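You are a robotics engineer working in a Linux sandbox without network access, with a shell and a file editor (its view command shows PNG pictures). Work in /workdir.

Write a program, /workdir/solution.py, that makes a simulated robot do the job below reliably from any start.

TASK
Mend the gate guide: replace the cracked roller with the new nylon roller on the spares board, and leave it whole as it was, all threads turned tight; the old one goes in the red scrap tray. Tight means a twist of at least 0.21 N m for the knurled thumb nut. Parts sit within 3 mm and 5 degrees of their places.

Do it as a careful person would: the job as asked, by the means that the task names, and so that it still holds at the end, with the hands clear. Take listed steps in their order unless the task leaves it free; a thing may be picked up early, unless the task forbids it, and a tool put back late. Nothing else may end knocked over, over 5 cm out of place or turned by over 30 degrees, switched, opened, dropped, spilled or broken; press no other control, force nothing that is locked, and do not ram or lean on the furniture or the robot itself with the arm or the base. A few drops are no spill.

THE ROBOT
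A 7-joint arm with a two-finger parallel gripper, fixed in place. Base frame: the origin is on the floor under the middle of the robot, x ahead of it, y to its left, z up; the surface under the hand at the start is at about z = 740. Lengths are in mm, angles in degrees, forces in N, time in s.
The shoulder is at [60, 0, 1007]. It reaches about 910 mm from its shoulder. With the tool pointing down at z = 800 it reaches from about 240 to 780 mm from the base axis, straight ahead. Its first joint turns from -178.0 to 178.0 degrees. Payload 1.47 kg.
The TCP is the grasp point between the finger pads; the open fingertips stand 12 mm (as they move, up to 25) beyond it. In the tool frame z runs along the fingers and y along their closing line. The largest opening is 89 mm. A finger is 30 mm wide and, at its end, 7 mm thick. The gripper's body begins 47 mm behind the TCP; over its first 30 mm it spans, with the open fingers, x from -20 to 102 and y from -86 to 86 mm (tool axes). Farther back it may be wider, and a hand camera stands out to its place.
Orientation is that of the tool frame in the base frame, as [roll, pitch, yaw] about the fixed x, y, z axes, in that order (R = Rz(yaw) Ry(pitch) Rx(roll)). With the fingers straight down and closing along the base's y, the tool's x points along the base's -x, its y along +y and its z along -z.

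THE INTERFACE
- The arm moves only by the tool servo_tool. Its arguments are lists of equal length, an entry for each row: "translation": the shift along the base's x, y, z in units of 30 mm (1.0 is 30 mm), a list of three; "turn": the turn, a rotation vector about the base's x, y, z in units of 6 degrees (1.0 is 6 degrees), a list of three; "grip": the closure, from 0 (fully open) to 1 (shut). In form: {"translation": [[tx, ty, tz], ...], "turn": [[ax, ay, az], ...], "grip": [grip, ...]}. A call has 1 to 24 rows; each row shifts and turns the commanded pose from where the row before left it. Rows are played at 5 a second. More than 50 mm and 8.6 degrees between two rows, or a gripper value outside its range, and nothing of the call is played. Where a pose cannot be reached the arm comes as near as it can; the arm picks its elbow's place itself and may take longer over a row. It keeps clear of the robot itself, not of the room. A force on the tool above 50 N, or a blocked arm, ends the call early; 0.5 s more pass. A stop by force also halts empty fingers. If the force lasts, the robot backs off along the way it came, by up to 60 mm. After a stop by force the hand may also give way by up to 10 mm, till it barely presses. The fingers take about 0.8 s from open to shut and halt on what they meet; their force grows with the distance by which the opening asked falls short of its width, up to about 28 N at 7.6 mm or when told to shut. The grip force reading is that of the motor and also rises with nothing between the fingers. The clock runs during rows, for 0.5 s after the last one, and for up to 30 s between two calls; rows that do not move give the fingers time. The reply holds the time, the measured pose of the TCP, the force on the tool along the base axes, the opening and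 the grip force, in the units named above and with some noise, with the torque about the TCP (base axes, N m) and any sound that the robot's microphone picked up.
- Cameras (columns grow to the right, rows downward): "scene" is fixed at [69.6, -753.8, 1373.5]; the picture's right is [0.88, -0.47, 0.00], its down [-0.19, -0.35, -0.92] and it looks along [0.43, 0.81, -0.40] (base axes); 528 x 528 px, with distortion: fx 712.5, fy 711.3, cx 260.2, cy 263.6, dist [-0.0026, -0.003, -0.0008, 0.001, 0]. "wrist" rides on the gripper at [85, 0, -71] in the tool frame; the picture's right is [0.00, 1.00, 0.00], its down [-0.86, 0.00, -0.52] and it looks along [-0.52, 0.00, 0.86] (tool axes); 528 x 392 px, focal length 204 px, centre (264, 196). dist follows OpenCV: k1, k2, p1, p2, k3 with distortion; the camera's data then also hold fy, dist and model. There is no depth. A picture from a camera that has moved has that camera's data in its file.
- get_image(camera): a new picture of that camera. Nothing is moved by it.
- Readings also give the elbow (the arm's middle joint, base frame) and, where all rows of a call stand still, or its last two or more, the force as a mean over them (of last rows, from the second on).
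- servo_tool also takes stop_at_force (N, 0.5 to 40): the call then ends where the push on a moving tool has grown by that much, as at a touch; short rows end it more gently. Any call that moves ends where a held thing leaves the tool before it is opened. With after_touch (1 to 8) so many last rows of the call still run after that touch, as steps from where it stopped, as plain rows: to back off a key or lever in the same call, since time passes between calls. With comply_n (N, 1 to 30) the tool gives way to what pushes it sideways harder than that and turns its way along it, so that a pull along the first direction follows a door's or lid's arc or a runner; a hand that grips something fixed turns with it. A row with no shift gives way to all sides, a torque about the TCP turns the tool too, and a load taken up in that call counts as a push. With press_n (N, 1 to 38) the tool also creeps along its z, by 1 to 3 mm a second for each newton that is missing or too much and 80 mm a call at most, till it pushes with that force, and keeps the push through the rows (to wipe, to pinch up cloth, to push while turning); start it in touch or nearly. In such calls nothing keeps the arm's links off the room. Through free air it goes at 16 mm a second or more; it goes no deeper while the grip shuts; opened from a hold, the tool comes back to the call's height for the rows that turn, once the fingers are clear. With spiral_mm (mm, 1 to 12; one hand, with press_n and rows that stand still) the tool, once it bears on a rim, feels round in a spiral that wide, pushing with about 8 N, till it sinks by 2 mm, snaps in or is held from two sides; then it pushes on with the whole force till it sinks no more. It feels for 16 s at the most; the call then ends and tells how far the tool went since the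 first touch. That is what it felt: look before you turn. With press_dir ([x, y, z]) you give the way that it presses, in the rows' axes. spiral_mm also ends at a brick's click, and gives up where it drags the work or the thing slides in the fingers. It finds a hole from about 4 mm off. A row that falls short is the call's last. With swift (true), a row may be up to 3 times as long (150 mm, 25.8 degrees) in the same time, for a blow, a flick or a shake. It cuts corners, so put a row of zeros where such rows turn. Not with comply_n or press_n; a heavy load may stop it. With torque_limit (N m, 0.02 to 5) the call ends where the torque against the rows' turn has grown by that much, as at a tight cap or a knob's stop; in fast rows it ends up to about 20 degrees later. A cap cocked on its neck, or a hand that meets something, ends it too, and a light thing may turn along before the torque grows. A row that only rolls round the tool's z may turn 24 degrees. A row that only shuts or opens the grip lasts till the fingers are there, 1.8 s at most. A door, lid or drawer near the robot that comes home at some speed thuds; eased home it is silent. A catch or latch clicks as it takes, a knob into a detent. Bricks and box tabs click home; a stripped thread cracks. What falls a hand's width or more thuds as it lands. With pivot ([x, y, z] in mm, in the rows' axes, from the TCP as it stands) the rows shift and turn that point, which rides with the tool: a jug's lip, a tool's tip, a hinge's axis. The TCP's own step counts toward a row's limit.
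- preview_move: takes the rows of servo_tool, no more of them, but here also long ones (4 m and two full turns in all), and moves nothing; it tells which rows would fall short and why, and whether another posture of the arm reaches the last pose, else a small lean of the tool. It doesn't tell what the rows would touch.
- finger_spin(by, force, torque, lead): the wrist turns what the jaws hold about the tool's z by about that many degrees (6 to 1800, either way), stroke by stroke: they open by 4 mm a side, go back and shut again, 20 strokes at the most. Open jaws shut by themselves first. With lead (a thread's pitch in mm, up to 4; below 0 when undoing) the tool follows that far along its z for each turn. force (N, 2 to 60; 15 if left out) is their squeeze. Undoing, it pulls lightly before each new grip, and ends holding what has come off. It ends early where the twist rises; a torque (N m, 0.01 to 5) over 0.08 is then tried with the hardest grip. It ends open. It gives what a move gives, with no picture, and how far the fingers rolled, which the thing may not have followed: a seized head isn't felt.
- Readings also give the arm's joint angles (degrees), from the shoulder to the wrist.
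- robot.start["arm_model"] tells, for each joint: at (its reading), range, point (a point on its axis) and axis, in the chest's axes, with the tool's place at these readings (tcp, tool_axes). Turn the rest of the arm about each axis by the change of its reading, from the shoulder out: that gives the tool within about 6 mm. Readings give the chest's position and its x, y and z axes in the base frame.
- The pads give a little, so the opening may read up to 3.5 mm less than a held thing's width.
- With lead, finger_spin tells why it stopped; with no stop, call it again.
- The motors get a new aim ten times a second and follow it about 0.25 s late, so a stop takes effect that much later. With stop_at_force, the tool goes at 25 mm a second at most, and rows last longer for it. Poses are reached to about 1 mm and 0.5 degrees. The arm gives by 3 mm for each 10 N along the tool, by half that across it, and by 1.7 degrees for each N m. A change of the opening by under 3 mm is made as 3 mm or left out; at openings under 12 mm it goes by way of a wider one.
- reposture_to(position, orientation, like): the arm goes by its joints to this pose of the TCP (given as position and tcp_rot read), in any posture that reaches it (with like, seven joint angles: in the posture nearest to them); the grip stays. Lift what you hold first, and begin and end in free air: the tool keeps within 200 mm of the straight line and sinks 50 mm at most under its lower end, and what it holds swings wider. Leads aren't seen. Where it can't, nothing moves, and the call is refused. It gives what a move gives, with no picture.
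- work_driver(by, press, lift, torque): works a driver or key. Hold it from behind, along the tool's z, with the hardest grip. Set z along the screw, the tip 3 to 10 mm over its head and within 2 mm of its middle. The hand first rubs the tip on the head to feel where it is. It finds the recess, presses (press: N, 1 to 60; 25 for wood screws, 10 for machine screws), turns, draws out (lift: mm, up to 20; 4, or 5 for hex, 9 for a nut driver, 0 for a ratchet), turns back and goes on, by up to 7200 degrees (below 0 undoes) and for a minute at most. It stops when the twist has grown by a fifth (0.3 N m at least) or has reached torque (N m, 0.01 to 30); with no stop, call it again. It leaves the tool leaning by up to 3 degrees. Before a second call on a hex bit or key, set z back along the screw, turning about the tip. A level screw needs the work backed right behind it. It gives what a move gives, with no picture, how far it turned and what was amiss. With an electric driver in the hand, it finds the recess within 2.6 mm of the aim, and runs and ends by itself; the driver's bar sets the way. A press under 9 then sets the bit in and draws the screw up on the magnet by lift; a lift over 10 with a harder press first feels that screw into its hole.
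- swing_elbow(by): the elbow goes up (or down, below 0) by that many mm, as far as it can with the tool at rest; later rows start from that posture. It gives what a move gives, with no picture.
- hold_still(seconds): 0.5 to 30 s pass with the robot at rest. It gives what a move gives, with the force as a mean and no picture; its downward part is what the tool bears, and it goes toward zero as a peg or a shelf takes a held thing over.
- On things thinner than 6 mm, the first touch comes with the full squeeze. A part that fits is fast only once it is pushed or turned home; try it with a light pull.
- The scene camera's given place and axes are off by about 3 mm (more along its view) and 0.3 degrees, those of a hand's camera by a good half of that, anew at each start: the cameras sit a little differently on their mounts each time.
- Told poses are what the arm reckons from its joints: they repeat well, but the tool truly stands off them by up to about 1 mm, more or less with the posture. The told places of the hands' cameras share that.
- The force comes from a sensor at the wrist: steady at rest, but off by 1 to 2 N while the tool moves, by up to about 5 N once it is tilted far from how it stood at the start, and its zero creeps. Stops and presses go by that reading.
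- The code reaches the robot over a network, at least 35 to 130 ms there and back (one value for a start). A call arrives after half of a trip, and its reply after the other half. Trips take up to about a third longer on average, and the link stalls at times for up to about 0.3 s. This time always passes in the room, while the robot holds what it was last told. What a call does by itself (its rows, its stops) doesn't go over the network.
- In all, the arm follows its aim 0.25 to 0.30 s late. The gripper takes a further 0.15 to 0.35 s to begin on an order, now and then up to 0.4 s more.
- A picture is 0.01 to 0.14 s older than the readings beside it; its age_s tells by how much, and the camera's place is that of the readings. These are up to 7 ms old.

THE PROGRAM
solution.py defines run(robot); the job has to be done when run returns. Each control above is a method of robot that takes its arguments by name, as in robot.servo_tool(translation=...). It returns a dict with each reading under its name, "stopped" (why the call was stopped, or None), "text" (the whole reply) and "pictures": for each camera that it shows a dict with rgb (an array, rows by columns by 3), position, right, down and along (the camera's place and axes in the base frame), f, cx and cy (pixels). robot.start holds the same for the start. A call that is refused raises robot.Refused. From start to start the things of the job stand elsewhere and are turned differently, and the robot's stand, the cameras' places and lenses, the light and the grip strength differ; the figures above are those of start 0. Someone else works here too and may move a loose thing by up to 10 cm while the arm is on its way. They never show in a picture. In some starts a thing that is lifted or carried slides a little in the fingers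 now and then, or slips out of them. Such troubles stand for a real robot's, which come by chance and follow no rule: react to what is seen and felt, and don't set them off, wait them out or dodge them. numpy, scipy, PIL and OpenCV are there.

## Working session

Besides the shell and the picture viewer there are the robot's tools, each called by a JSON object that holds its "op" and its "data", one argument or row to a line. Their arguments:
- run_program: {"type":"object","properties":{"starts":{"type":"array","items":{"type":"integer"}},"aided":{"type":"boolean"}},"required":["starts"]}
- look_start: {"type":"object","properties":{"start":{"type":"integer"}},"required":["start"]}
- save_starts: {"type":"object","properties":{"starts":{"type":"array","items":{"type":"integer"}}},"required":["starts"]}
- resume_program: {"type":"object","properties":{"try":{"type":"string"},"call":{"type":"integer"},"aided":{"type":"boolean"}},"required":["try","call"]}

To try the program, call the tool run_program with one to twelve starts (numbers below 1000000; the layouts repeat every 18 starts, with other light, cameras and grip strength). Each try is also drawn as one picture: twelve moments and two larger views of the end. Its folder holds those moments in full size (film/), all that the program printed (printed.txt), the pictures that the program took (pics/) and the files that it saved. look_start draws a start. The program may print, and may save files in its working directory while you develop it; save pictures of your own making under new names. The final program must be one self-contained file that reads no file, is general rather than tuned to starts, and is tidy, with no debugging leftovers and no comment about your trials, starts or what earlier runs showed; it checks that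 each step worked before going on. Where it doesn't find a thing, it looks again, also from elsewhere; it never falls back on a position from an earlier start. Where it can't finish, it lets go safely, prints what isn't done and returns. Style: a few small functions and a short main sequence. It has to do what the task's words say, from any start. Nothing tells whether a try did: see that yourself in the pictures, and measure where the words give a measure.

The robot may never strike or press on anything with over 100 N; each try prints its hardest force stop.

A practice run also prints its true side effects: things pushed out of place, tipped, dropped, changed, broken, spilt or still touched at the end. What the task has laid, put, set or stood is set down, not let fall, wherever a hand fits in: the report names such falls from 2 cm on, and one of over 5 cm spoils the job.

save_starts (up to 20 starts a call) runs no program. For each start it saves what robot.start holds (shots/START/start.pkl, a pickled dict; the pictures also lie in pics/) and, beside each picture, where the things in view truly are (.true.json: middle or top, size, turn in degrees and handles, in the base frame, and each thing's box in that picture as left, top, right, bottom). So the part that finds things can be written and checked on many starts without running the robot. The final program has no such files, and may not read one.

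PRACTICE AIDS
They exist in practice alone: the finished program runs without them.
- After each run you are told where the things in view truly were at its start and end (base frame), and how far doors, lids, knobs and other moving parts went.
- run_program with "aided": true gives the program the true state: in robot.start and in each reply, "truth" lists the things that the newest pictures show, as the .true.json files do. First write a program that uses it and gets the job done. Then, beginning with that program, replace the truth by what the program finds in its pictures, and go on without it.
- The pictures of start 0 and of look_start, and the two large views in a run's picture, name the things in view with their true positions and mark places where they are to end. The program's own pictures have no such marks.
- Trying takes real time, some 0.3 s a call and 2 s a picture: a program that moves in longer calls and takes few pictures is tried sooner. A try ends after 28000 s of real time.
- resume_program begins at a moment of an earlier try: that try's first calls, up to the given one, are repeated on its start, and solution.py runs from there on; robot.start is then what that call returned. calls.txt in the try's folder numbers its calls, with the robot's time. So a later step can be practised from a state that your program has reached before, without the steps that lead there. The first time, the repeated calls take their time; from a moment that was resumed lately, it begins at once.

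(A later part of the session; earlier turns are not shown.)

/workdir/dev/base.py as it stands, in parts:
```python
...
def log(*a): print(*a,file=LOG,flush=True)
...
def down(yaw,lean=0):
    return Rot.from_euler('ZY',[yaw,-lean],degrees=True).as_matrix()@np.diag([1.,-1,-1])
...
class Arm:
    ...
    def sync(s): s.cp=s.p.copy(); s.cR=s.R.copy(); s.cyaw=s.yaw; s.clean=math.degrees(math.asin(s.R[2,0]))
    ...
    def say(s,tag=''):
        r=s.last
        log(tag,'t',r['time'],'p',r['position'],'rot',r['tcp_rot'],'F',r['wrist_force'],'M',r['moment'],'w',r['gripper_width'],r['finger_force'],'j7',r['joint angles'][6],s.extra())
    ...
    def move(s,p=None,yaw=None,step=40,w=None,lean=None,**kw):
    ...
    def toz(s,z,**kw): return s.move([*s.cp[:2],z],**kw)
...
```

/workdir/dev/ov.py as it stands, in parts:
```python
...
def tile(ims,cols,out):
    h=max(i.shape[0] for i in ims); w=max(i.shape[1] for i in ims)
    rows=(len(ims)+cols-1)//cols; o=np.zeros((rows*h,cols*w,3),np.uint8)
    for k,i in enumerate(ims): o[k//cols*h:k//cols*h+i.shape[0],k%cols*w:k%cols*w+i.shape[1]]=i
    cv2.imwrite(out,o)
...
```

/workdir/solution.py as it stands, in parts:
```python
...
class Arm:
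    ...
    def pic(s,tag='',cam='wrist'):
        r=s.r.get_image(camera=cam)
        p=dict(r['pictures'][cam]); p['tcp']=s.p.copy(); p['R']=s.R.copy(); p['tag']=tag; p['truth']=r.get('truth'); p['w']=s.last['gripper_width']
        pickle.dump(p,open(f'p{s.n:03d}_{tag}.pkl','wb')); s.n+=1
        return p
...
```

View /tmp/o.png

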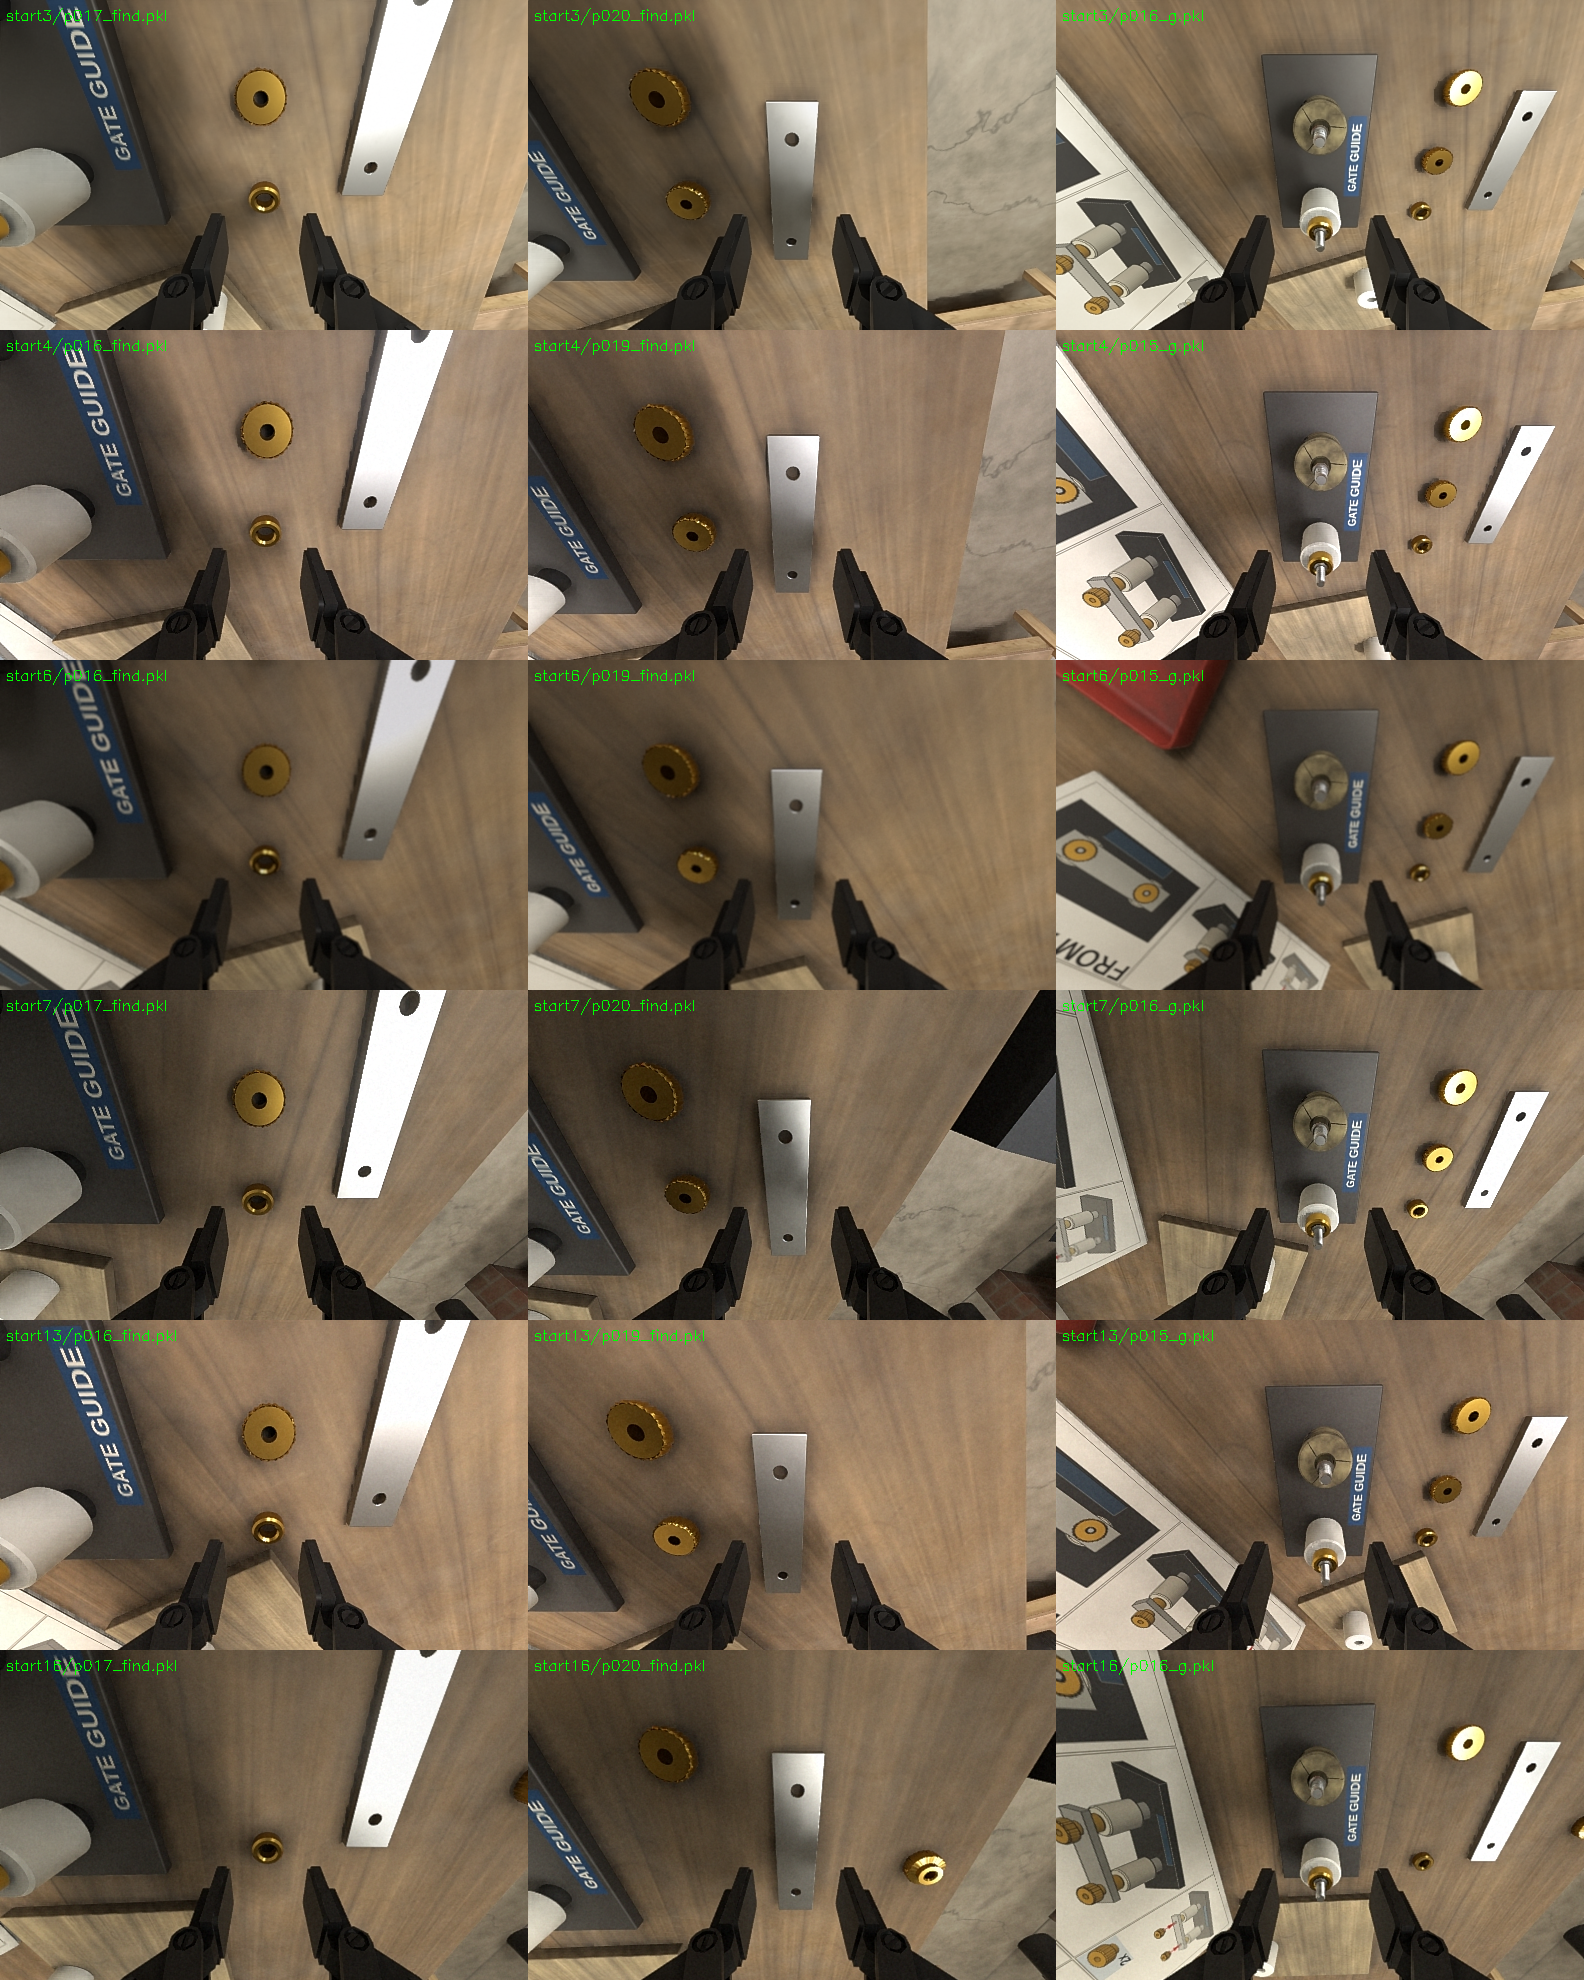

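```bash
cd /workdir && python3 - <<'EOF'
import pickle
st=pickle.load(open('shots/0/start.pkl','rb'))
print(st['arm_model']); print(st['text'])
EOF
cat > dev/e6.py <<'EOF'
def hd(a): return np.array([math.cos(math.radians(a)),math.sin(math.radians(a))])
def bearing(p): return math.degrees(math.atan2(p[1],p[0]-60))
def run(robot):
    a=Arm(robot); T=robot.start['truth']
    base=[t for t in T if t['name']=='gate guide base'][0]; c=np.array(base['centre'][:2]); b=bearing(c)
    K=c-150*hd(b)
    a.move([*K,900],b); a.move(); a.say('home')
    def prev(p,yaw,lean):
        n=12; d=np.array(p)-a.cp
        Rs=[Rot.from_matrix(down(a.cyaw+(yaw-a.cyaw)*i/n,a.clean+(lean-a.clean)*i/n)) for i in range(n+1)]
        return robot.preview_move(translation=[(d/n/30).tolist()]*n,turn=[((Rs[i+1]*Rs[i].inv()).as_rotvec(degrees=True)/6).tolist() for i in range(n)],grip=[0]*n)
    r=prev([*K,770],b,0); log(r)
    r=prev([*(K+500*hd(b)),770],b,0); log(r)
    for lean in (-22,0,45,60,68):
        for dy in (0,45,90,135,165,-45,-90,-135,-165):
            log(lean,dy,prev([*K,770],b+dy,lean)['text'][:230].replace('\n',' | '))
    for dy,lean in ((0,60),(0,68),(60,60),(-60,60),(0,-22),(0,-28),(120,-22),(-150,-22)):
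        a.move([*K,900],b+dy,lean=lean,w=30); a.say('up'); log(a.last['joint angles'],a.last['elbow'])
        if np.linalg.norm(a.p-a.cp)<4:
            a.toz(810); a.toz(750,step=4,stop_at_force=3); a.say('%d %d'%(dy,lean)); log(a.last['joint angles'],a.last['elbow'])
            p=robot.get_image(camera='scene')
            a.toz(900)
        else: a.sync()
        a.move([*K,900],b,lean=0)
EOF
cat dev/base.py dev/e6.py > solution.py
```

```text
{'at': [-41.0, -15.34, 23.09, 109.91, 5.97, 84.28, 160.72], 'range': [[-175.0, 175.0], [-116.0, 118.0], [-175.0, 175.0], [-3.0, 181.0], [-175.0, 175.0], [-95.0, 178.0], [-175.0, 175.0]], 'point': [[60.0, 0.0, 0.0], [60.0, 0.0, 0.0], [1.5, 50.9, 282.6], [50.1, 35.9, 295.3], [381.8, -71.4, 337.9], [381.8, -71.4, 337.9], [453.6, -96.5, 240.9]], 'axis': [[0.0, 0.0, 1.0], [0.6561, 0.7547, 0.0], [-0.1997, 0.1736, 0.9644], [0.3181, 0.9424, -0.1038], [0.9394, -0.3281, -0.0996], [0.3297, 0.9441, -0.0002], [0.0001, -0.0003, -1.0]], 'slides': [False, False, False, False, False, False, False], 'tcp': [453.6, -96.5, 91.1], 'tool_axes': [[-1.0, -0.0006, -0.0001], [-0.0006, 1.0, -0.0003], [0.0001, -0.0003, -1.0]]}
time: 0.0
position: [453.5, -96.4, 1098.0]
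tcp_rot: [180.0, 0.0, -179.9]
wrist_force: [0.0, 0.0, 0.0]
moment: [0.0, 0.0, 0.0]
gripper_width: 89.0
finger_force: 0.0
joint angles: [-41.0, -15.3, 23.1, 109.9, 6.0, 84.3, 160.7]
elbow: [50.2, 36.0, 1301.8]
chest position: [0.2, -0.0, 1007.1]
chest axes: [[1.0, 0.0004, 0.0], [-0.0004, 1.0, 0.0], [0.0, 0.0, 1.0]]
```

{"op": "run_program", "data": {
  "starts": [0,5],
  "aided": true
}}

```text
start 0: the program ran to its end; ended at 101 s after 98 calls; force stops 0; side effects: none; picture: runs/007_start0/film.png
truly, at the start (base frame, mm): gate guide base middle [610.0, 250.0, 789.0], turned -60.0 degrees; nylon roller middle [587.0, 289.0, 786.0], turned -60.0 degrees; roller spacer middle [587.0, 289.0, 812.0], turned -60.0 degrees; nylon roller middle [633.0, 547.0, 775.0], turned -29.0 degrees; roller spacer middle [632.0, 211.0, 812.0], turned -60.0 degrees; guide bridge middle [610.0, 250.0, 823.0], turned -60.0 degrees; knurled thumb nut middle [587.0, 289.0, 835.0], turned -60.0 degrees; knurled thumb nut middle [632.0, 211.0, 835.0], turned -60.0 degrees; cracked roller middle [632.0, 211.0, 786.0], turned -60.0 degrees; guide scrap top [664.0, 22.0, 744.0], turned -82.0 degrees; red scrap tray middle [664.0, 22.0, 757.0], turned -82.0 degrees
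truly, at the end (base frame, mm): gate guide base middle [610.0, 250.0, 789.0], turned -60.0 degrees; nylon roller middle [587.0, 289.0, 786.0], turned -60.0 degrees; roller spacer middle [587.0, 289.0, 812.0], turned -60.0 degrees; nylon roller middle [633.0, 547.0, 775.0], turned -29.0 degrees; roller spacer middle [632.0, 211.0, 812.0], turned -60.0 degrees; guide bridge middle [610.0, 250.0, 823.0], turned -60.0 degrees; knurled thumb nut middle [587.0, 289.0, 835.0], turned -60.0 degrees; knurled thumb nut middle [632.0, 211.0, 835.0], turned -60.0 degrees; cracked roller middle [632.0, 211.0, 786.0], turned -60.0 degrees; guide scrap top [664.0, 22.0, 744.0], turned -82.0 degrees; red scrap tray middle [664.0, 22.0, 757.0], turned -82.0 degrees; spares board middle [673.0, 550.0, 747.0], turned -98.0 degrees; leaflet middle [900.0, 310.0, 873.0], turned -90.0 degrees

start 5: the program ran to its end; ended at 92 s after 93 calls; force stops 0; side effects: none; picture: runs/007_start5/film.png
truly, at the start (base frame, mm): gate guide base middle [190.0, -486.0, 789.0], turned -116.0 degrees; nylon roller middle [210.0, -446.0, 786.0], turned -116.0 degrees; roller spacer middle [210.0, -446.0, 812.0], turned -116.0 degrees; nylon roller middle [330.0, -583.0, 760.0], turned -148.0 degrees; roller spacer middle [170.0, -526.0, 812.0], turned -116.0 degrees; guide bridge middle [190.0, -486.0, 823.0], turned -116.0 degrees; knurled thumb nut middle [210.0, -446.0, 835.0], turned -116.0 degrees; knurled thumb nut middle [170.0, -526.0, 835.0], turned -116.0 degrees; cracked roller middle [170.0, -526.0, 786.0], turned -116.0 degrees; guide scrap top [-14.0, -527.0, 744.0], turned 171.0 degrees; spares board middle [492.0, -525.0, 747.0], turned 175.0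 degrees
truly, at the end (base frame, mm): gate guide base middle [190.0, -486.0, 789.0], turned -116.0 degrees; nylon roller middle [210.0, -446.0, 786.0], turned -116.0 degrees; roller spacer middle [210.0, -446.0, 812.0], turned -116.0 degrees; nylon roller middle [330.0, -583.0, 760.0], turned -148.0 degrees; roller spacer middle [170.0, -526.0, 812.0], turned -116.0 degrees; guide bridge middle [190.0, -486.0, 823.0], turned -116.0 degrees; knurled thumb nut middle [210.0, -446.0, 835.0], turned -116.0 degrees; knurled thumb nut middle [170.0, -526.0, 835.0], turned -116.0 degrees; cracked roller middle [170.0, -526.0, 786.0], turned -116.0 degrees; guide scrap top [-14.0, -527.0, 744.0], turned 171.0 degrees; red scrap tray middle [-14.0, -527.0, 757.0], turned 171.0 degrees; spares board middle [492.0, -525.0, 747.0], turned 175.0 degrees; leaflet middle [248.0, -750.0, 873.0], turned -180.0 degrees
```

```bash
cd /workdir && cut -c1-330 runs/007_start0/log.txt; echo; grep -v '^-\?[0-9]* -\?[0-9]* [a-z]*[^t] ' runs/007_start5/log.txt | tail -32 | cut -c1-200
```

```text
home t 7.3 p [474.4, 186.7, 900.8] rot [179.9, -0.2, 24.3] F [-0.1, -0.1, 0.0] M [0.01, -0.01, 0.0] w 89.0 0.0 j7 0.9 mean force: [-0.16, -0.03, 0.02]
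{'stopped': None, 'text': 'every row is in reach', 'every row is in reach': '', 'truth': [{'name': 'gate guide base', 'centre': [610.0, 250.0, 789.0], 'size': [190.0, 100.0, 98.0], 'yaw': -60.0, 'tilt': 0, 'foot_top_z': [740.0, 838.0]}, {'name': 'nylon roller', 'centre': [587.0, 289.0, 786.0], 'size': [40.0, 40.0, 40.0], 'yaw': 
{'stopped': None, 'text': 'would fall short: row 7, 8, 9, 10, 11, 12 (row 7: the arm is stretched; short by 26.0 mm and 0.0 degrees; no clear posture reaches the last pose from here)', 'would fall short': 'row 7, 8, 9, 10, 11, 12 (row 7: the arm is stretched; short by 26.0 mm and 0.0 degrees; no clear posture reaches the last po
-22 0 every row is in reach
-22 45 every row is in reach
-22 90 every row is in reach
-22 135 every row is in reach
-22 165 every row is in reach
-22 -45 every row is in reach
-22 -90 every row is in reach
-22 -135 every row is in reach
-22 -165 every row is in reach
0 0 every row is in reach
0 45 every row is in reach
0 90 every row is in reach
0 135 every row is in reach
0 165 every row is in reach
0 -45 every row is in reach
0 -90 every row is in reach
0 -135 every row is in reach
0 -165 every row is in reach
45 0 every row is in reach
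45 45 every row is in reach
45 90 every row is in reach
45 135 every row is in reach
45 165 every row is in reach
45 -45 every row is in reach
45 -90 every row is in reach
45 -135 every row is in reach
45 -165 every row is in reach
60 0 every row is in reach
60 45 every row is in reach
60 90 every row is in reach
60 135 every row is in reach
60 165 every row is in reach
60 -45 every row is in reach
60 -90 every row is in reach
60 -135 every row is in reach
60 -165 every row is in reach
68 0 every row is in reach
68 45 every row is in reach
68 90 every row is in reach
68 135 every row is in reach
68 165 every row is in reach
68 -45 every row is in reach
68 -90 every row is in reach
68 -135 every row is in reach
68 -165 every row is in reach
up t 13.6 p [474.3, 186.4, 900.7] rot [-179.8, -60.0, 24.2] F [0.1, -0.2, 0.2] M [0.02, 0.0, 0.02] w 30.4 0.1 j7 5.1 
[50.5, 8.4, -27.8, 166.6, -3.9, -54.2, 5.1] [135.0, 52.9, 1290.0]
0 60 t 18.0 p [474.3, 186.6, 765.5] rot [-179.9, -60.1, 24.3] F [-0.5, -0.4, 1.1] M [-0.03, 0.0, -0.01] w 30.4 0.3 j7 16.6 stopped in row 13: the force on the tool changed by as much as was asked; the commanded pose now lies on the row's line, as far along as the tool got
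[44.7, 49.1, -19.7, 153.8, -1.4, -80.5, 16.6] [252.9, 166.0, 1161.1]
up t 25.0 p [474.1, 187.1, 899.8] rot [-179.2, -67.8, 23.7] F [0.0, 0.2, -0.2] M [0.01, -0.02, -0.01] w 30.4 0.1 j7 8.6 
[47.1, 19.7, -24.1, 165.4, -3.4, -71.5, 8.6] [174.0, 91.1, 1267.1]
0 68 t 29.6 p [474.3, 186.6, 763.4] rot [180.0, -68.1, 24.4] F [0.2, -0.1, 0.7] M [0.02, 0.01, 0.03] w 30.4 0.1 j7 15.8 stopped in row 14: the force on the tool changed by as much as was asked; the commanded pose now lies on the row's line, as far along as the tool got
[41.7, 57.9, -15.8, 149.3, 2.9, -92.8, 15.8] [274.8, 171.8, 1119.9]
up t 36.6 p [474.8, 186.4, 900.3] rot [179.7, -59.9, 84.4] F [0.3, -0.5, -0.4] M [0.07, 0.03, 0.07] w 30.4 0.1 j7 -137.0 
[0.7, 4.1, 0.5, 138.2, 75.5, 62.4, -137.0] [132.9, 0.9, 1295.9]
60 60 t 41.1 p [475.0, 186.9, 765.7] rot [-179.9, -59.9, 84.2] F [0.1, -0.4, 0.6] M [0.0, 0.01, 0.04] w 30.4 0.0 j7 -156.8 stopped in row 13: the force on the tool changed by as much as was asked; the commanded pose now lies on the row's line, as far along as the tool got
[0.2, 26.6, 1.8, 133.5, 85.4, 58.6, -156.8] [237.9, 2.0, 1245.1]
up t 48.3 p [473.9, 185.9, 899.6] rot [180.0, -60.0, -35.9] F [0.0, -0.5, -0.4] M [0.0, -0.03, 0.05] w 30.4 0.0 j7 112.3 
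[-50.0, -43.1, 91.8, 143.1, -34.7, 29.2, 112.3] [-29.0, 188.1, 1219.8]
-60 60 t 52.7 p [473.7, 186.9, 765.5] rot [-180.0, -60.0, -35.7] F [-0.8, 0.1, 1.0] M [-0.01, -0.01, 0.01] w 30.4 0.0 j7 126.2 stopped in row 13: the force on the tool changed by as much as was asked; the commanded pose now lies on the row's line, as far along as the tool got
[-67.1, -59.2, 115.1, 139.7, -30.4, 16.7, 126.2] [2.1, 261.0, 1138.0]
up t 58.3 p [474.4, 186.8, 900.1] rot [-179.9, 21.8, 24.5] F [0.3, 0.1, -0.2] M [-0.01, 0.04, -0.01] w 30.4 0.0 j7 5.6 
[2.4, 20.0, 24.9, 102.7, -7.2, 81.0, 5.6] [204.1, 28.1, 1266.1]
0 -22 t 62.5 p [473.8, 186.4, 768.9] rot [180.0, 21.9, 24.5] F [-0.5, -0.3, 0.9] M [-0.01, 0.03, -0.01] w 30.4 0.1 j7 8.6 stopped in row 12: the force on the tool changed by as much as was asked; the commanded pose now lies on the row's line, as far along as the tool got
[4.8, 32.2, 21.6, 108.6, -12.1, 63.9, 8.6] [255.0, 36.0, 1229.2]
up t 66.9 p [474.3, 186.4, 899.4] rot [179.7, 28.0, 24.3] F [0.4, -0.3, -0.2] M [0.04, 0.07, -0.02] w 30.4 0.1 j7 6.5 
[5.0, 25.6, 23.4, 95.4, -8.0, 89.1, 6.5] [228.0, 34.9, 1250.0]
0 -28 t 69.4 p [474.1, 187.2, 804.5] rot [179.7, 27.8, 24.3] F [-0.1, -0.3, -0.4] M [0.03, 0.03, 0.0] w 30.4 0.0 j7 8.1 stopped in row 4: the force on the tool changed by as much as was asked; the commanded pose now lies on the row's line, as far along as the tool got
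[6.1, 33.1, 21.5, 100.8, -10.7, 76.5, 8.1] [258.0, 40.9, 1226.1]
up t 76.0 p [474.7, 186.6, 900.1] rot [-179.8, 22.0, 144.7] F [0.0, -0.1, -0.3] M [0.0, 0.0, 0.01] w 30.4 0.0 j7 -92.8 
[3.2, -2.8, 28.0, 135.0, -28.6, 42.3, -92.8] [89.9, 26.0, 1302.2]
120 -22 t 80.3 p [475.0, 186.3, 768.8] rot [-179.9, 21.9, 144.6] F [0.0, 0.1, 0.5] M [0.0, 0.02, 0.01] w 30.4 0.1 j7 -66.4 stopped in row 12: the force on the tool changed by as much as was asked; the commanded pose now lies on the row's line, as far along as the tool got
[6.1, 17.5, 22.2, 135.3, -57.9, 31.0, -66.4] [190.9, 34.3, 1271.9]
up t 90.1 p [474.4, 186.4, 899.9] rot [180.0, 22.1, -125.4] F [0.8, -0.1, 0.6] M [-0.02, 0.1, 0.05] w 30.4 0.1 j7 122.2 
[2.6, -7.7, 19.0, 143.0, 30.7, 28.8, 122.2] [69.1, 18.0, 1303.9]
-150 -22 t 94.4 p [474.5, 187.4, 768.9] rot [-179.9, 22.1, -125.4] F [0.0, -0.6, 0.7] M [0.04, 0.03, 0.04] w 30.4 0.0 j7 100.4 stopped in row 12: the force on the tool changed by as much as was asked; the commanded pose now lies on the row's line, as far along as the tool got
[1.8, 15.5, 25.1, 143.1, 50.8, 5.3, 100.4] [183.8, 25.9, 1276.9]

{'stopped': None, 'text': 'every row is in reach', 'every row is in reach': '', 'truth': [{'name': 'gate guide base', 'centre': [190.0, -486.0, 789.0], 'size': [190.0, 100.0, 98.0], 'yaw': -116.0, 'ti
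{'stopped': None, 'text': 'would fall short: row 9, 10, 11, 12 (row 9: the arm is stretched; short by 6.0 mm and 0.0 degrees; no clear posture reaches the last pose from here)', 'would fall short': 'r
up t 13.2 p [152.1, -341.3, 899.5] rot [-179.3, -60.0, -75.4] F [0.2, 0.5, -0.4] M [-0.11, 0.0, -0.04] w 30.3 0.0 j7 104.4 
[-36.7, -54.6, -66.0, 173.9, -149.7, 26.7, 104.4] [-150.0, 97.0, 1194.1]
0 60 t 15.6 p [152.2, -342.2, 814.9] rot [-179.6, -59.6, -75.4] F [0.0, 0.5, -0.5] M [-0.11, -0.02, -0.01] w 30.3 0.1 j7 91.9 out of reach, approached as far as the arm can: row 2 (row 2: joint 5 at i
[-18.7, -69.8, -109.1, 173.2, -175.3, 44.5, 91.9] [-222.0, 42.9, 1092.1]
up t 23.5 p [152.2, -342.6, 964.8] rot [179.3, -67.7, -74.2] F [0.0, 0.4, -0.6] M [-0.13, -0.03, -0.01] w 30.3 0.2 j7 78.3 
[-40.7, -76.7, -69.0, 178.5, -137.1, 32.6, 78.3] [-184.8, 145.9, 1093.1]
up t 28.8 p [151.9, -340.7, 900.1] rot [-179.6, -60.2, -15.8] F [-0.3, 0.4, -0.8] M [-0.07, -0.12, -0.04] w 30.3 0.0 j7 -50.3 
[-28.4, -97.4, -95.7, 157.7, -55.9, 48.3, -50.3] [-219.9, 92.0, 964.0]
60 60 t 33.4 p [151.5, -340.7, 764.5] rot [-179.6, -60.0, -15.4] F [-0.5, 0.5, 0.4] M [-0.07, -0.08, -0.03] w 30.3 0.0 j7 -62.7 stopped in row 13: the force on the tool changed by as much as was asked
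[-25.5, -97.4, -121.0, 151.3, -69.9, 39.8, -62.7] [-218.9, 82.9, 942.0]
up t 40.8 p [151.3, -340.5, 900.5] rot [-179.4, -59.6, -135.8] F [0.6, 0.0, -0.1] M [-0.03, 0.06, -0.06] w 30.3 0.1 j7 141.1 
[-27.5, -12.4, -15.4, 155.3, -71.2, 69.9, 141.1] [41.8, -5.9, 1304.0]
-60 60 t 45.3 p [151.6, -340.7, 765.7] rot [-179.8, -59.6, -135.4] F [0.9, 0.4, 1.0] M [0.01, 0.07, -0.08] w 30.3 0.0 j7 165.0 stopped in row 13: the force on the tool changed by as much as was asked;
[-28.3, 17.9, -16.6, 150.4, -80.3, 55.8, 165.0] [175.0, -78.9, 1270.1]
up t 51.4 p [151.3, -341.1, 900.2] rot [179.8, 22.1, -75.1] F [0.0, -0.1, 0.1] M [0.01, 0.0, -0.01] w 30.3 0.0 j7 20.3 
[19.7, -25.5, -88.0, 125.3, -21.4, 80.1, 20.3] [-40.0, -90.9, 1272.0]
0 -22 t 54.0 p [151.9, -340.3, 802.7] rot [179.9, 21.9, -75.1] F [-0.1, 0.3, 0.2] M [-0.05, -0.02, -0.01] w 30.3 0.0 j7 24.9 stopped in row 4: the force on the tool changed by as much as was asked; th
[36.0, -31.4, -108.4, 130.6, -30.2, 66.5, 24.9] [-46.1, -138.0, 1249.1]
up t 58.2 p [151.7, -340.6, 899.8] rot [179.9, 28.2, -75.0] F [0.2, -0.2, 0.3] M [0.0, 0.01, -0.01] w 30.3 0.0 j7 16.2 
[32.9, -21.6, -102.0, 120.2, -16.3, 84.7, 16.2] [-11.0, -106.9, 1274.8]
0 -28 t 60.7 p [151.3, -342.4, 811.0] rot [-179.9, 26.0, -75.3] F [0.1, -0.2, 0.2] M [0.02, 0.0, -0.01] w 30.3 0.1 j7 22.3 stopped in row 2: the force on the tool changed by as much as was asked; the 
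[41.3, -30.6, -113.0, 126.4, -26.2, 71.3, 22.3] [-33.9, -146.1, 1248.8]
up t 67.6 p [151.5, -342.1, 900.2] rot [-179.9, 20.3, 44.8] F [0.3, 0.0, -0.1] M [0.0, 0.04, -0.02] w 30.3 0.1 j7 -65.9 
[0.9, -44.8, -59.3, 148.8, -62.2, 72.5, -65.9] [-127.2, -48.1, 1234.1]
120 -22 t 72.0 p [151.5, -342.7, 768.8] rot [-179.9, 20.3, 44.6] F [0.0, 0.0, 0.6] M [-0.01, 0.01, -0.01] w 30.3 0.1 j7 -50.5 stopped in row 12: the force on the tool changed by as much as was asked; 
[23.4, -33.7, -94.9, 151.7, -81.5, 51.7, -50.5] [-72.0, -114.1, 1248.1]
up t 81.9 p [151.5, -341.8, 899.7] rot [-179.7, 20.2, 134.7] F [0.0, 0.4, -0.4] M [-0.08, -0.02, -0.01] w 30.3 0.2 j7 150.9 
[-52.7, -32.1, -29.6, 161.8, -7.9, 30.1, 150.9] [-31.9, 78.1, 1279.2]
-150 -22 t 86.2 p [150.5, -343.3, 769.2] rot [-179.8, 20.3, 134.9] F [-0.7, -0.5, 1.5] M [-0.1, -0.06, -0.01] w 20.4 0.0 j7 124.2 stopped in row 12: the force on the tool changed by as much as was ask
[15.6, -12.7, -94.1, 165.2, 20.2, -3.3, 124.2] [8.9, -69.0, 1292.1]
```

View /workdir/runs/007_start0/film.png

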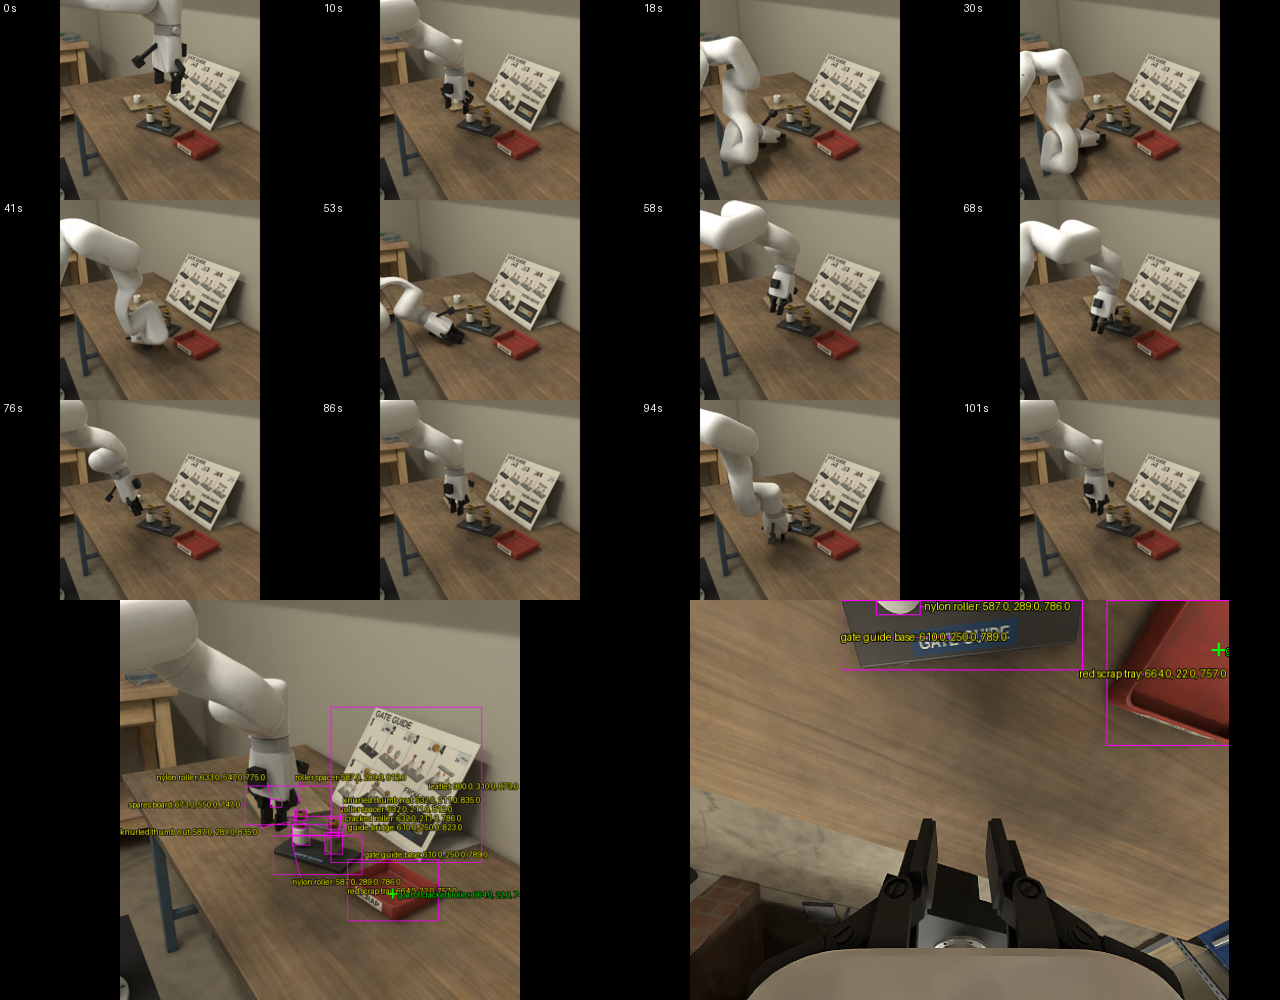

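```bash
cd /workdir && cp -r src /tmp/src_old && cat > src/1_head.py <<'EOF'
"""Mend the gate guide: swap its cracked roller for the new one and screw it together again.

Everything is found with the wrist camera, by fitting the outlines of simple solids to its
pictures. Lengths are in mm, angles in degrees. The pose of a thing or of the hand is the array
[x, y, z, yaw, tilt]: yaw is a heading, and tilt leans the thing's axis (or the fingers) that way.
"""
import itertools
import math

import cv2
import numpy as np
from scipy import ndimage
from scipy.optimize import least_squares
from scipy.spatial.transform import Rotation

TABLE = 740.0
STUD_TIP = TABLE + 98
NUT_RISE = 7.0                         # from a tight nut up to one that rests on the first thread
PITCH = 1.25
TIGHT = 0.3                            # N m, with a margin over the 0.21 asked for
CLOSE_LOOK = TABLE + 155               # TCP height for pictures of the guide
SURVEY = TABLE + 330                   # TCP height at which the hand clears the placard
SHOULDER = np.array([60.0, 0.0, 1007.0])
CAMERA = np.array([85.0, 0.0, -71.0])  # in the tool frame
FULL_OPENING = 89.0
LEAN_BACK, LEAN_OUT = -28, 62          # as far as the hand can lean when it is down at the table
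TRIES = 5
UP = np.array([0.0, 0.0, 1.0])
X, Y, Z, YAW, TILT = range(5)


class Mishap(Exception):
    """A step didn't work, and is worth another try."""


# ---------------------------------------------------------------- geometry

def wrap(angle, period=360):
    return (angle + period / 2) % period - period / 2


def heading(yaw):
    return np.array([math.cos(math.radians(yaw)), math.sin(math.radians(yaw)), 0.0])


def bearing(point):
    return math.degrees(math.atan2(point[Y] - SHOULDER[Y], point[X] - SHOULDER[X]))


def gap(a, b):
    """Level distance between two points or poses."""
    return math.hypot(a[X] - b[X], a[Y] - b[Y])


def pose_of(point, z, yaw=0.0, tilt=0.0):
    return np.array([point[X], point[Y], z, yaw, tilt], float)


def shifted(pose, shift):
    return pose + np.r_[shift, 0.0, 0.0]


def thing_axes(pose):
    return Rotation.from_euler("ZY", pose[3:], degrees=True).as_matrix()


def tool_axes(pose):
    return thing_axes(pose * [1, 1, 1, 1, -1]) * [1, -1, -1]


def placed(points, pose):
    return points @ thing_axes(pose).T + pose[:3]


def hand_pose(point, offset, yaw, lean=0.0):
    """The hand's pose that brings a place in the tool frame to a point."""
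    pose = pose_of(point, point[Z], bearing(point) + wrap(yaw - bearing(point)), lean)
    return shifted(pose, -tool_axes(pose) @ offset)


def corners(low, high):
    return np.array(list(itertools.product(*zip(low, high))), float)


def block(*size, step=1000):
    """Points all through a block."""
    return np.array(list(itertools.product(*(np.linspace(-s / 2, s / 2, math.ceil(s / step) + 1) for s in size))))


def cylinder(diameter, height, step=1000):
    """Rings of points round a cylinder."""
    return np.array([heading(a) * diameter / 2 + z for a in range(0, 360, 12) for z in block(0, 0, height, step=step)])


def grid(middle, half, z, step=4):
    """A level square of points, rows along x."""
    x, y = np.mgrid[-half:half + 1:step, -half:half + 1:step]
    return np.dstack([x + middle[X], y + middle[Y], np.full(x.shape, z)])


def fingertip(opening):
    """How far the fingertips stand beyond the TCP: the fingers swing on 55 mm links."""
    return math.sqrt(55 ** 2 - (opening / 2 - 9) ** 2) - 30


def hand_boxes(opening):
    """Boxes (low, high) in the tool frame: fingers and knuckles, then body, camera and wrist."""
    y, tip = opening / 2, fingertip(opening)
    right = [((-15, y, -10), (15, y + 9, tip)), ((-18, y - 3, -47), (18, y + 26, -10))]
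    left = [((lo[X], -hi[Y], lo[Z]), (hi[X], -lo[Y], hi[Z])) for lo, hi in right]
    return np.array(right + left + [((-24, -y - 42, -80), (30, y + 42, -47)), ((30, -24, -130), (103, 24, -47)),
                                    ((-56, -58, -215), (56, 58, -80)), ((-118, -70, -290), (56, 70, -215))], float)


def over_table(pose, boxes):
    """The TCP height at which the boxes would touch the table."""
    rise = tool_axes(pose)[Z]
    return TABLE - (boxes * rise).min(axis=1).sum(axis=1).min()


def over_things(pose, boxes, points, margin):
    """The TCP height down to which the boxes, coming from above, keep a margin from the points."""
    axes = tool_axes(pose)
    local = (points - [pose[X], pose[Y], 0]) @ axes
    ends = (local[:, None, None] - (boxes + [[-margin], [margin]])) / (axes[Z] + 1e-9)
    top, bottom = ends.max(axis=2).min(axis=2), ends.min(axis=2).max(axis=2)
    return top[top > bottom].max(initial=TABLE)


def reachable(pose):
    """Whether the wrist, 247 behind the TCP and 76 to the shoulder's side, has room and reach."""
    along = tool_axes(pose)[:, Z]
    flange = pose[:3] - 247 * along - SHOULDER
    axial = flange @ along
    radial = np.linalg.norm(flange - axial * along)
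    return (math.hypot(axial, radial - 76) < 640 and gap(flange, (0, 0)) > 230
            and abs(pose[YAW] - bearing(pose)) < 155)


class Thing:
    """A block (length, width, height) or a cylinder (diameter, height), with its pose once known."""

    def __init__(self, name, colour, size, outline=None, seat=None, collar=0.0, finger_room=1.5):
        self.name, self.colour, self.round = name, colour, len(size) == 2
        self.length, self.width, self.height = size[0], size[-2], size[-1]
        solid = cylinder if self.round else block
        self.body = solid(*size, step=8)
        self.outline = solid(*size) if outline is None else outline     # what shows, inside the chamfers
        self.seat = seat                                # its middle, along the guide and over the table
        self.collar = collar                            # how far it reaches below the body
        self.foot = self.height / 2 + collar
        self.finger_room = finger_room                  # the fingers stay so far above its foot
        self.mounted, self.pose = False, None

    def depth(self, pose):
        """How far its lowest point lies below its middle."""
        cos, sin = heading(pose[TILT])[:2]
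        return max(self.height / 2 * abs(cos) + self.length / 2 * abs(sin), self.foot * cos)
EOF
cat > src/2_vision.py <<'EOF'


# ---------------------------------------------------------------- pictures

def ramp(values, zero, one):
    return np.clip((values - zero) / (one - zero), 0, 1)


def blur(image, sigma):
    return cv2.GaussianBlur(image, (0, 0), sigma)


def sample(image, pixels):
    return ndimage.map_coordinates(image, [pixels[..., 1], pixels[..., 0]], order=1)


class Camera:
    """What is learnt about the wrist camera: the table's colour in it, and how it is mounted."""

    def __init__(self, start):
        self.mount = np.zeros(6)        # shift (mm) and turn (degrees) in its own axes
        self.wood = np.ones(3)
        data = start["pictures"]["wrist"]
        picture = Picture(self, data, start["gripper_width"])
        pixels = picture.project(grid(start["position"], 150, TABLE, 6))
        column, row = pixels[sample(picture.visible, pixels) > 0.9].round().astype(int).T
        colours = blur(data["rgb"].astype(np.float32), 1.5)[row, column] + 1
        colours /= colours.mean(axis=1, keepdims=True)
        for spread in (1.0, 0.08, 0.05):
            self.wood = np.median(colours[np.abs(colours - self.wood).max(axis=1) < spread], axis=0)


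class Picture:
    """A wrist picture, with its colours taken relative to the table's."""

    def __init__(self, camera, data, opening):
        self.camera = camera
        self.place = np.array(data["position"], float)
        self.axes = np.column_stack([data["right"], data["down"], data["along"]])
        self.focal = np.array([data["f"], data.get("fy", data["f"])])
        self.centre = np.array([data["cx"], data["cy"]], float)
        rgb = data["rgb"].astype(np.float32)
        if data.get("dist") is not None:
            matrix = np.array([[self.focal[0], 0, data["cx"]], [0, self.focal[1], data["cy"]], [0, 0, 1]])
            rgb = cv2.undistort(rgb, matrix, np.array(data["dist"], float))
        self.visible = np.ones(rgb.shape[:2], np.float32)
        self.visible[int(self.centre[1] + 0.5 * self.focal[1]):] = 0
        from_tool = self.axes @ [[0, 1, 0], [-0.856, 0, -0.518], [-0.518, 0, 0.856]]
        for low, high in hand_boxes(opening)[:4]:
            self.hide((corners(low, high) - CAMERA) @ from_tool.T + self.place)
        self.read_colours(rgb / camera.wood.astype(np.float32))

    def read_colours(self, rgb):
        """Soft masks for each colour, and edge images that are free of wood grain and shadows."""
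        red, green, blue = cv2.split(blur(rgb, 0.7))
        light = (red + green + blue) / 3
        warm, olive, yellow = (blur(channel, 0.8) / (blur(light, 0.8) + 5) for channel in
                               (red - blue, 2 * green - red - blue, green - blue))
        wood = (np.abs(blur(warm, 2)) < 0.12) & (np.abs(blur(olive, 3)) < 0.04) & (self.visible > 0)
        level = np.median(light[wood]) if wood.sum() > 2000 else np.median(light)
        grey, brass = ramp(warm, -0.12, -0.22), ramp(yellow, 0.2, 0.35) * ramp(olive, -0.05, 0.1)
        self.masks = {"wood": wood.astype(np.float32), "grey": grey, "brass": brass,
                      "white": grey * ramp(light / level, 1.0, 1.3), "red": ramp(olive, -0.2, -0.4),
                      "olive": ramp(blur(olive, 1), 0.04, 0.1) * (1 - brass)}
        scale = 0.5 * (level + light)
        self.edges = {"grey": (blue - red) / level, "white": (blue - red) / level,
                      "brass": 0.5 * (green - blue) / scale, "red": 0.5 * (red - green) / scale,
                      "olive": 2 * blur(olive, 0.8)}

    def project(self, points, mount=None):
        mount = self.camera.mount if mount is None else mount
        turn = Rotation.from_rotvec(mount[3:], degrees=True).as_matrix()
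        local = ((points - self.place) @ self.axes - mount[:3]) @ turn
        return local[..., :2] / np.maximum(local[..., 2:], 1.0) * self.focal + self.centre

    def hide(self, points):
        """Leaves out what these points cover, with a rim round it."""
        hull = cv2.convexHull(self.project(points).clip(-5000, 5000).astype(np.int32))
        cv2.fillConvexPoly(self.visible, hull, 0)
        cv2.polylines(self.visible, [hull], True, 0, 8)

    def seen(self, colour, points):
        """How much each of these points shows the colour; 0 where it can't be seen."""
        return sample(self.masks[colour] * self.visible, self.project(points))

    def trace(self, solid, colour, pose, reach):
        """Points on a convex solid's outline, their outward normals in the picture, the pixels of
        the edges found within reach of them, and how far off these are (NaN where there is none)."""
        pixels = self.project(placed(solid, pose))
        hull = cv2.convexHull(pixels.astype(np.float32), returnPoints=False).ravel()
        hull = np.r_[hull, hull[0]]
        sides = np.diff(pixels[hull], axis=0)
        ends = np.r_[0, np.cumsum(np.linalg.norm(sides, axis=1))]
        steps = np.arange(0.5, ends[-1], max(2.0, ends[-1] / 250))
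        points = np.column_stack([np.interp(steps, ends, solid[hull, k]) for k in range(3)])
        normals = sides[np.searchsorted(ends, steps) - 1][:, ::-1] * [1, -1]
        normals /= np.linalg.norm(normals, axis=1, keepdims=True)
        at = self.project(placed(points, pose))
        offsets = np.arange(-reach - 1.5, reach + 1.6, 0.5)
        lines = at[:, None] + normals[:, None] * offsets[:, None]
        clear = sample(self.visible, lines).min(axis=1) > 0.9
        along = normals[:, None, ::-1] * [1, -1]
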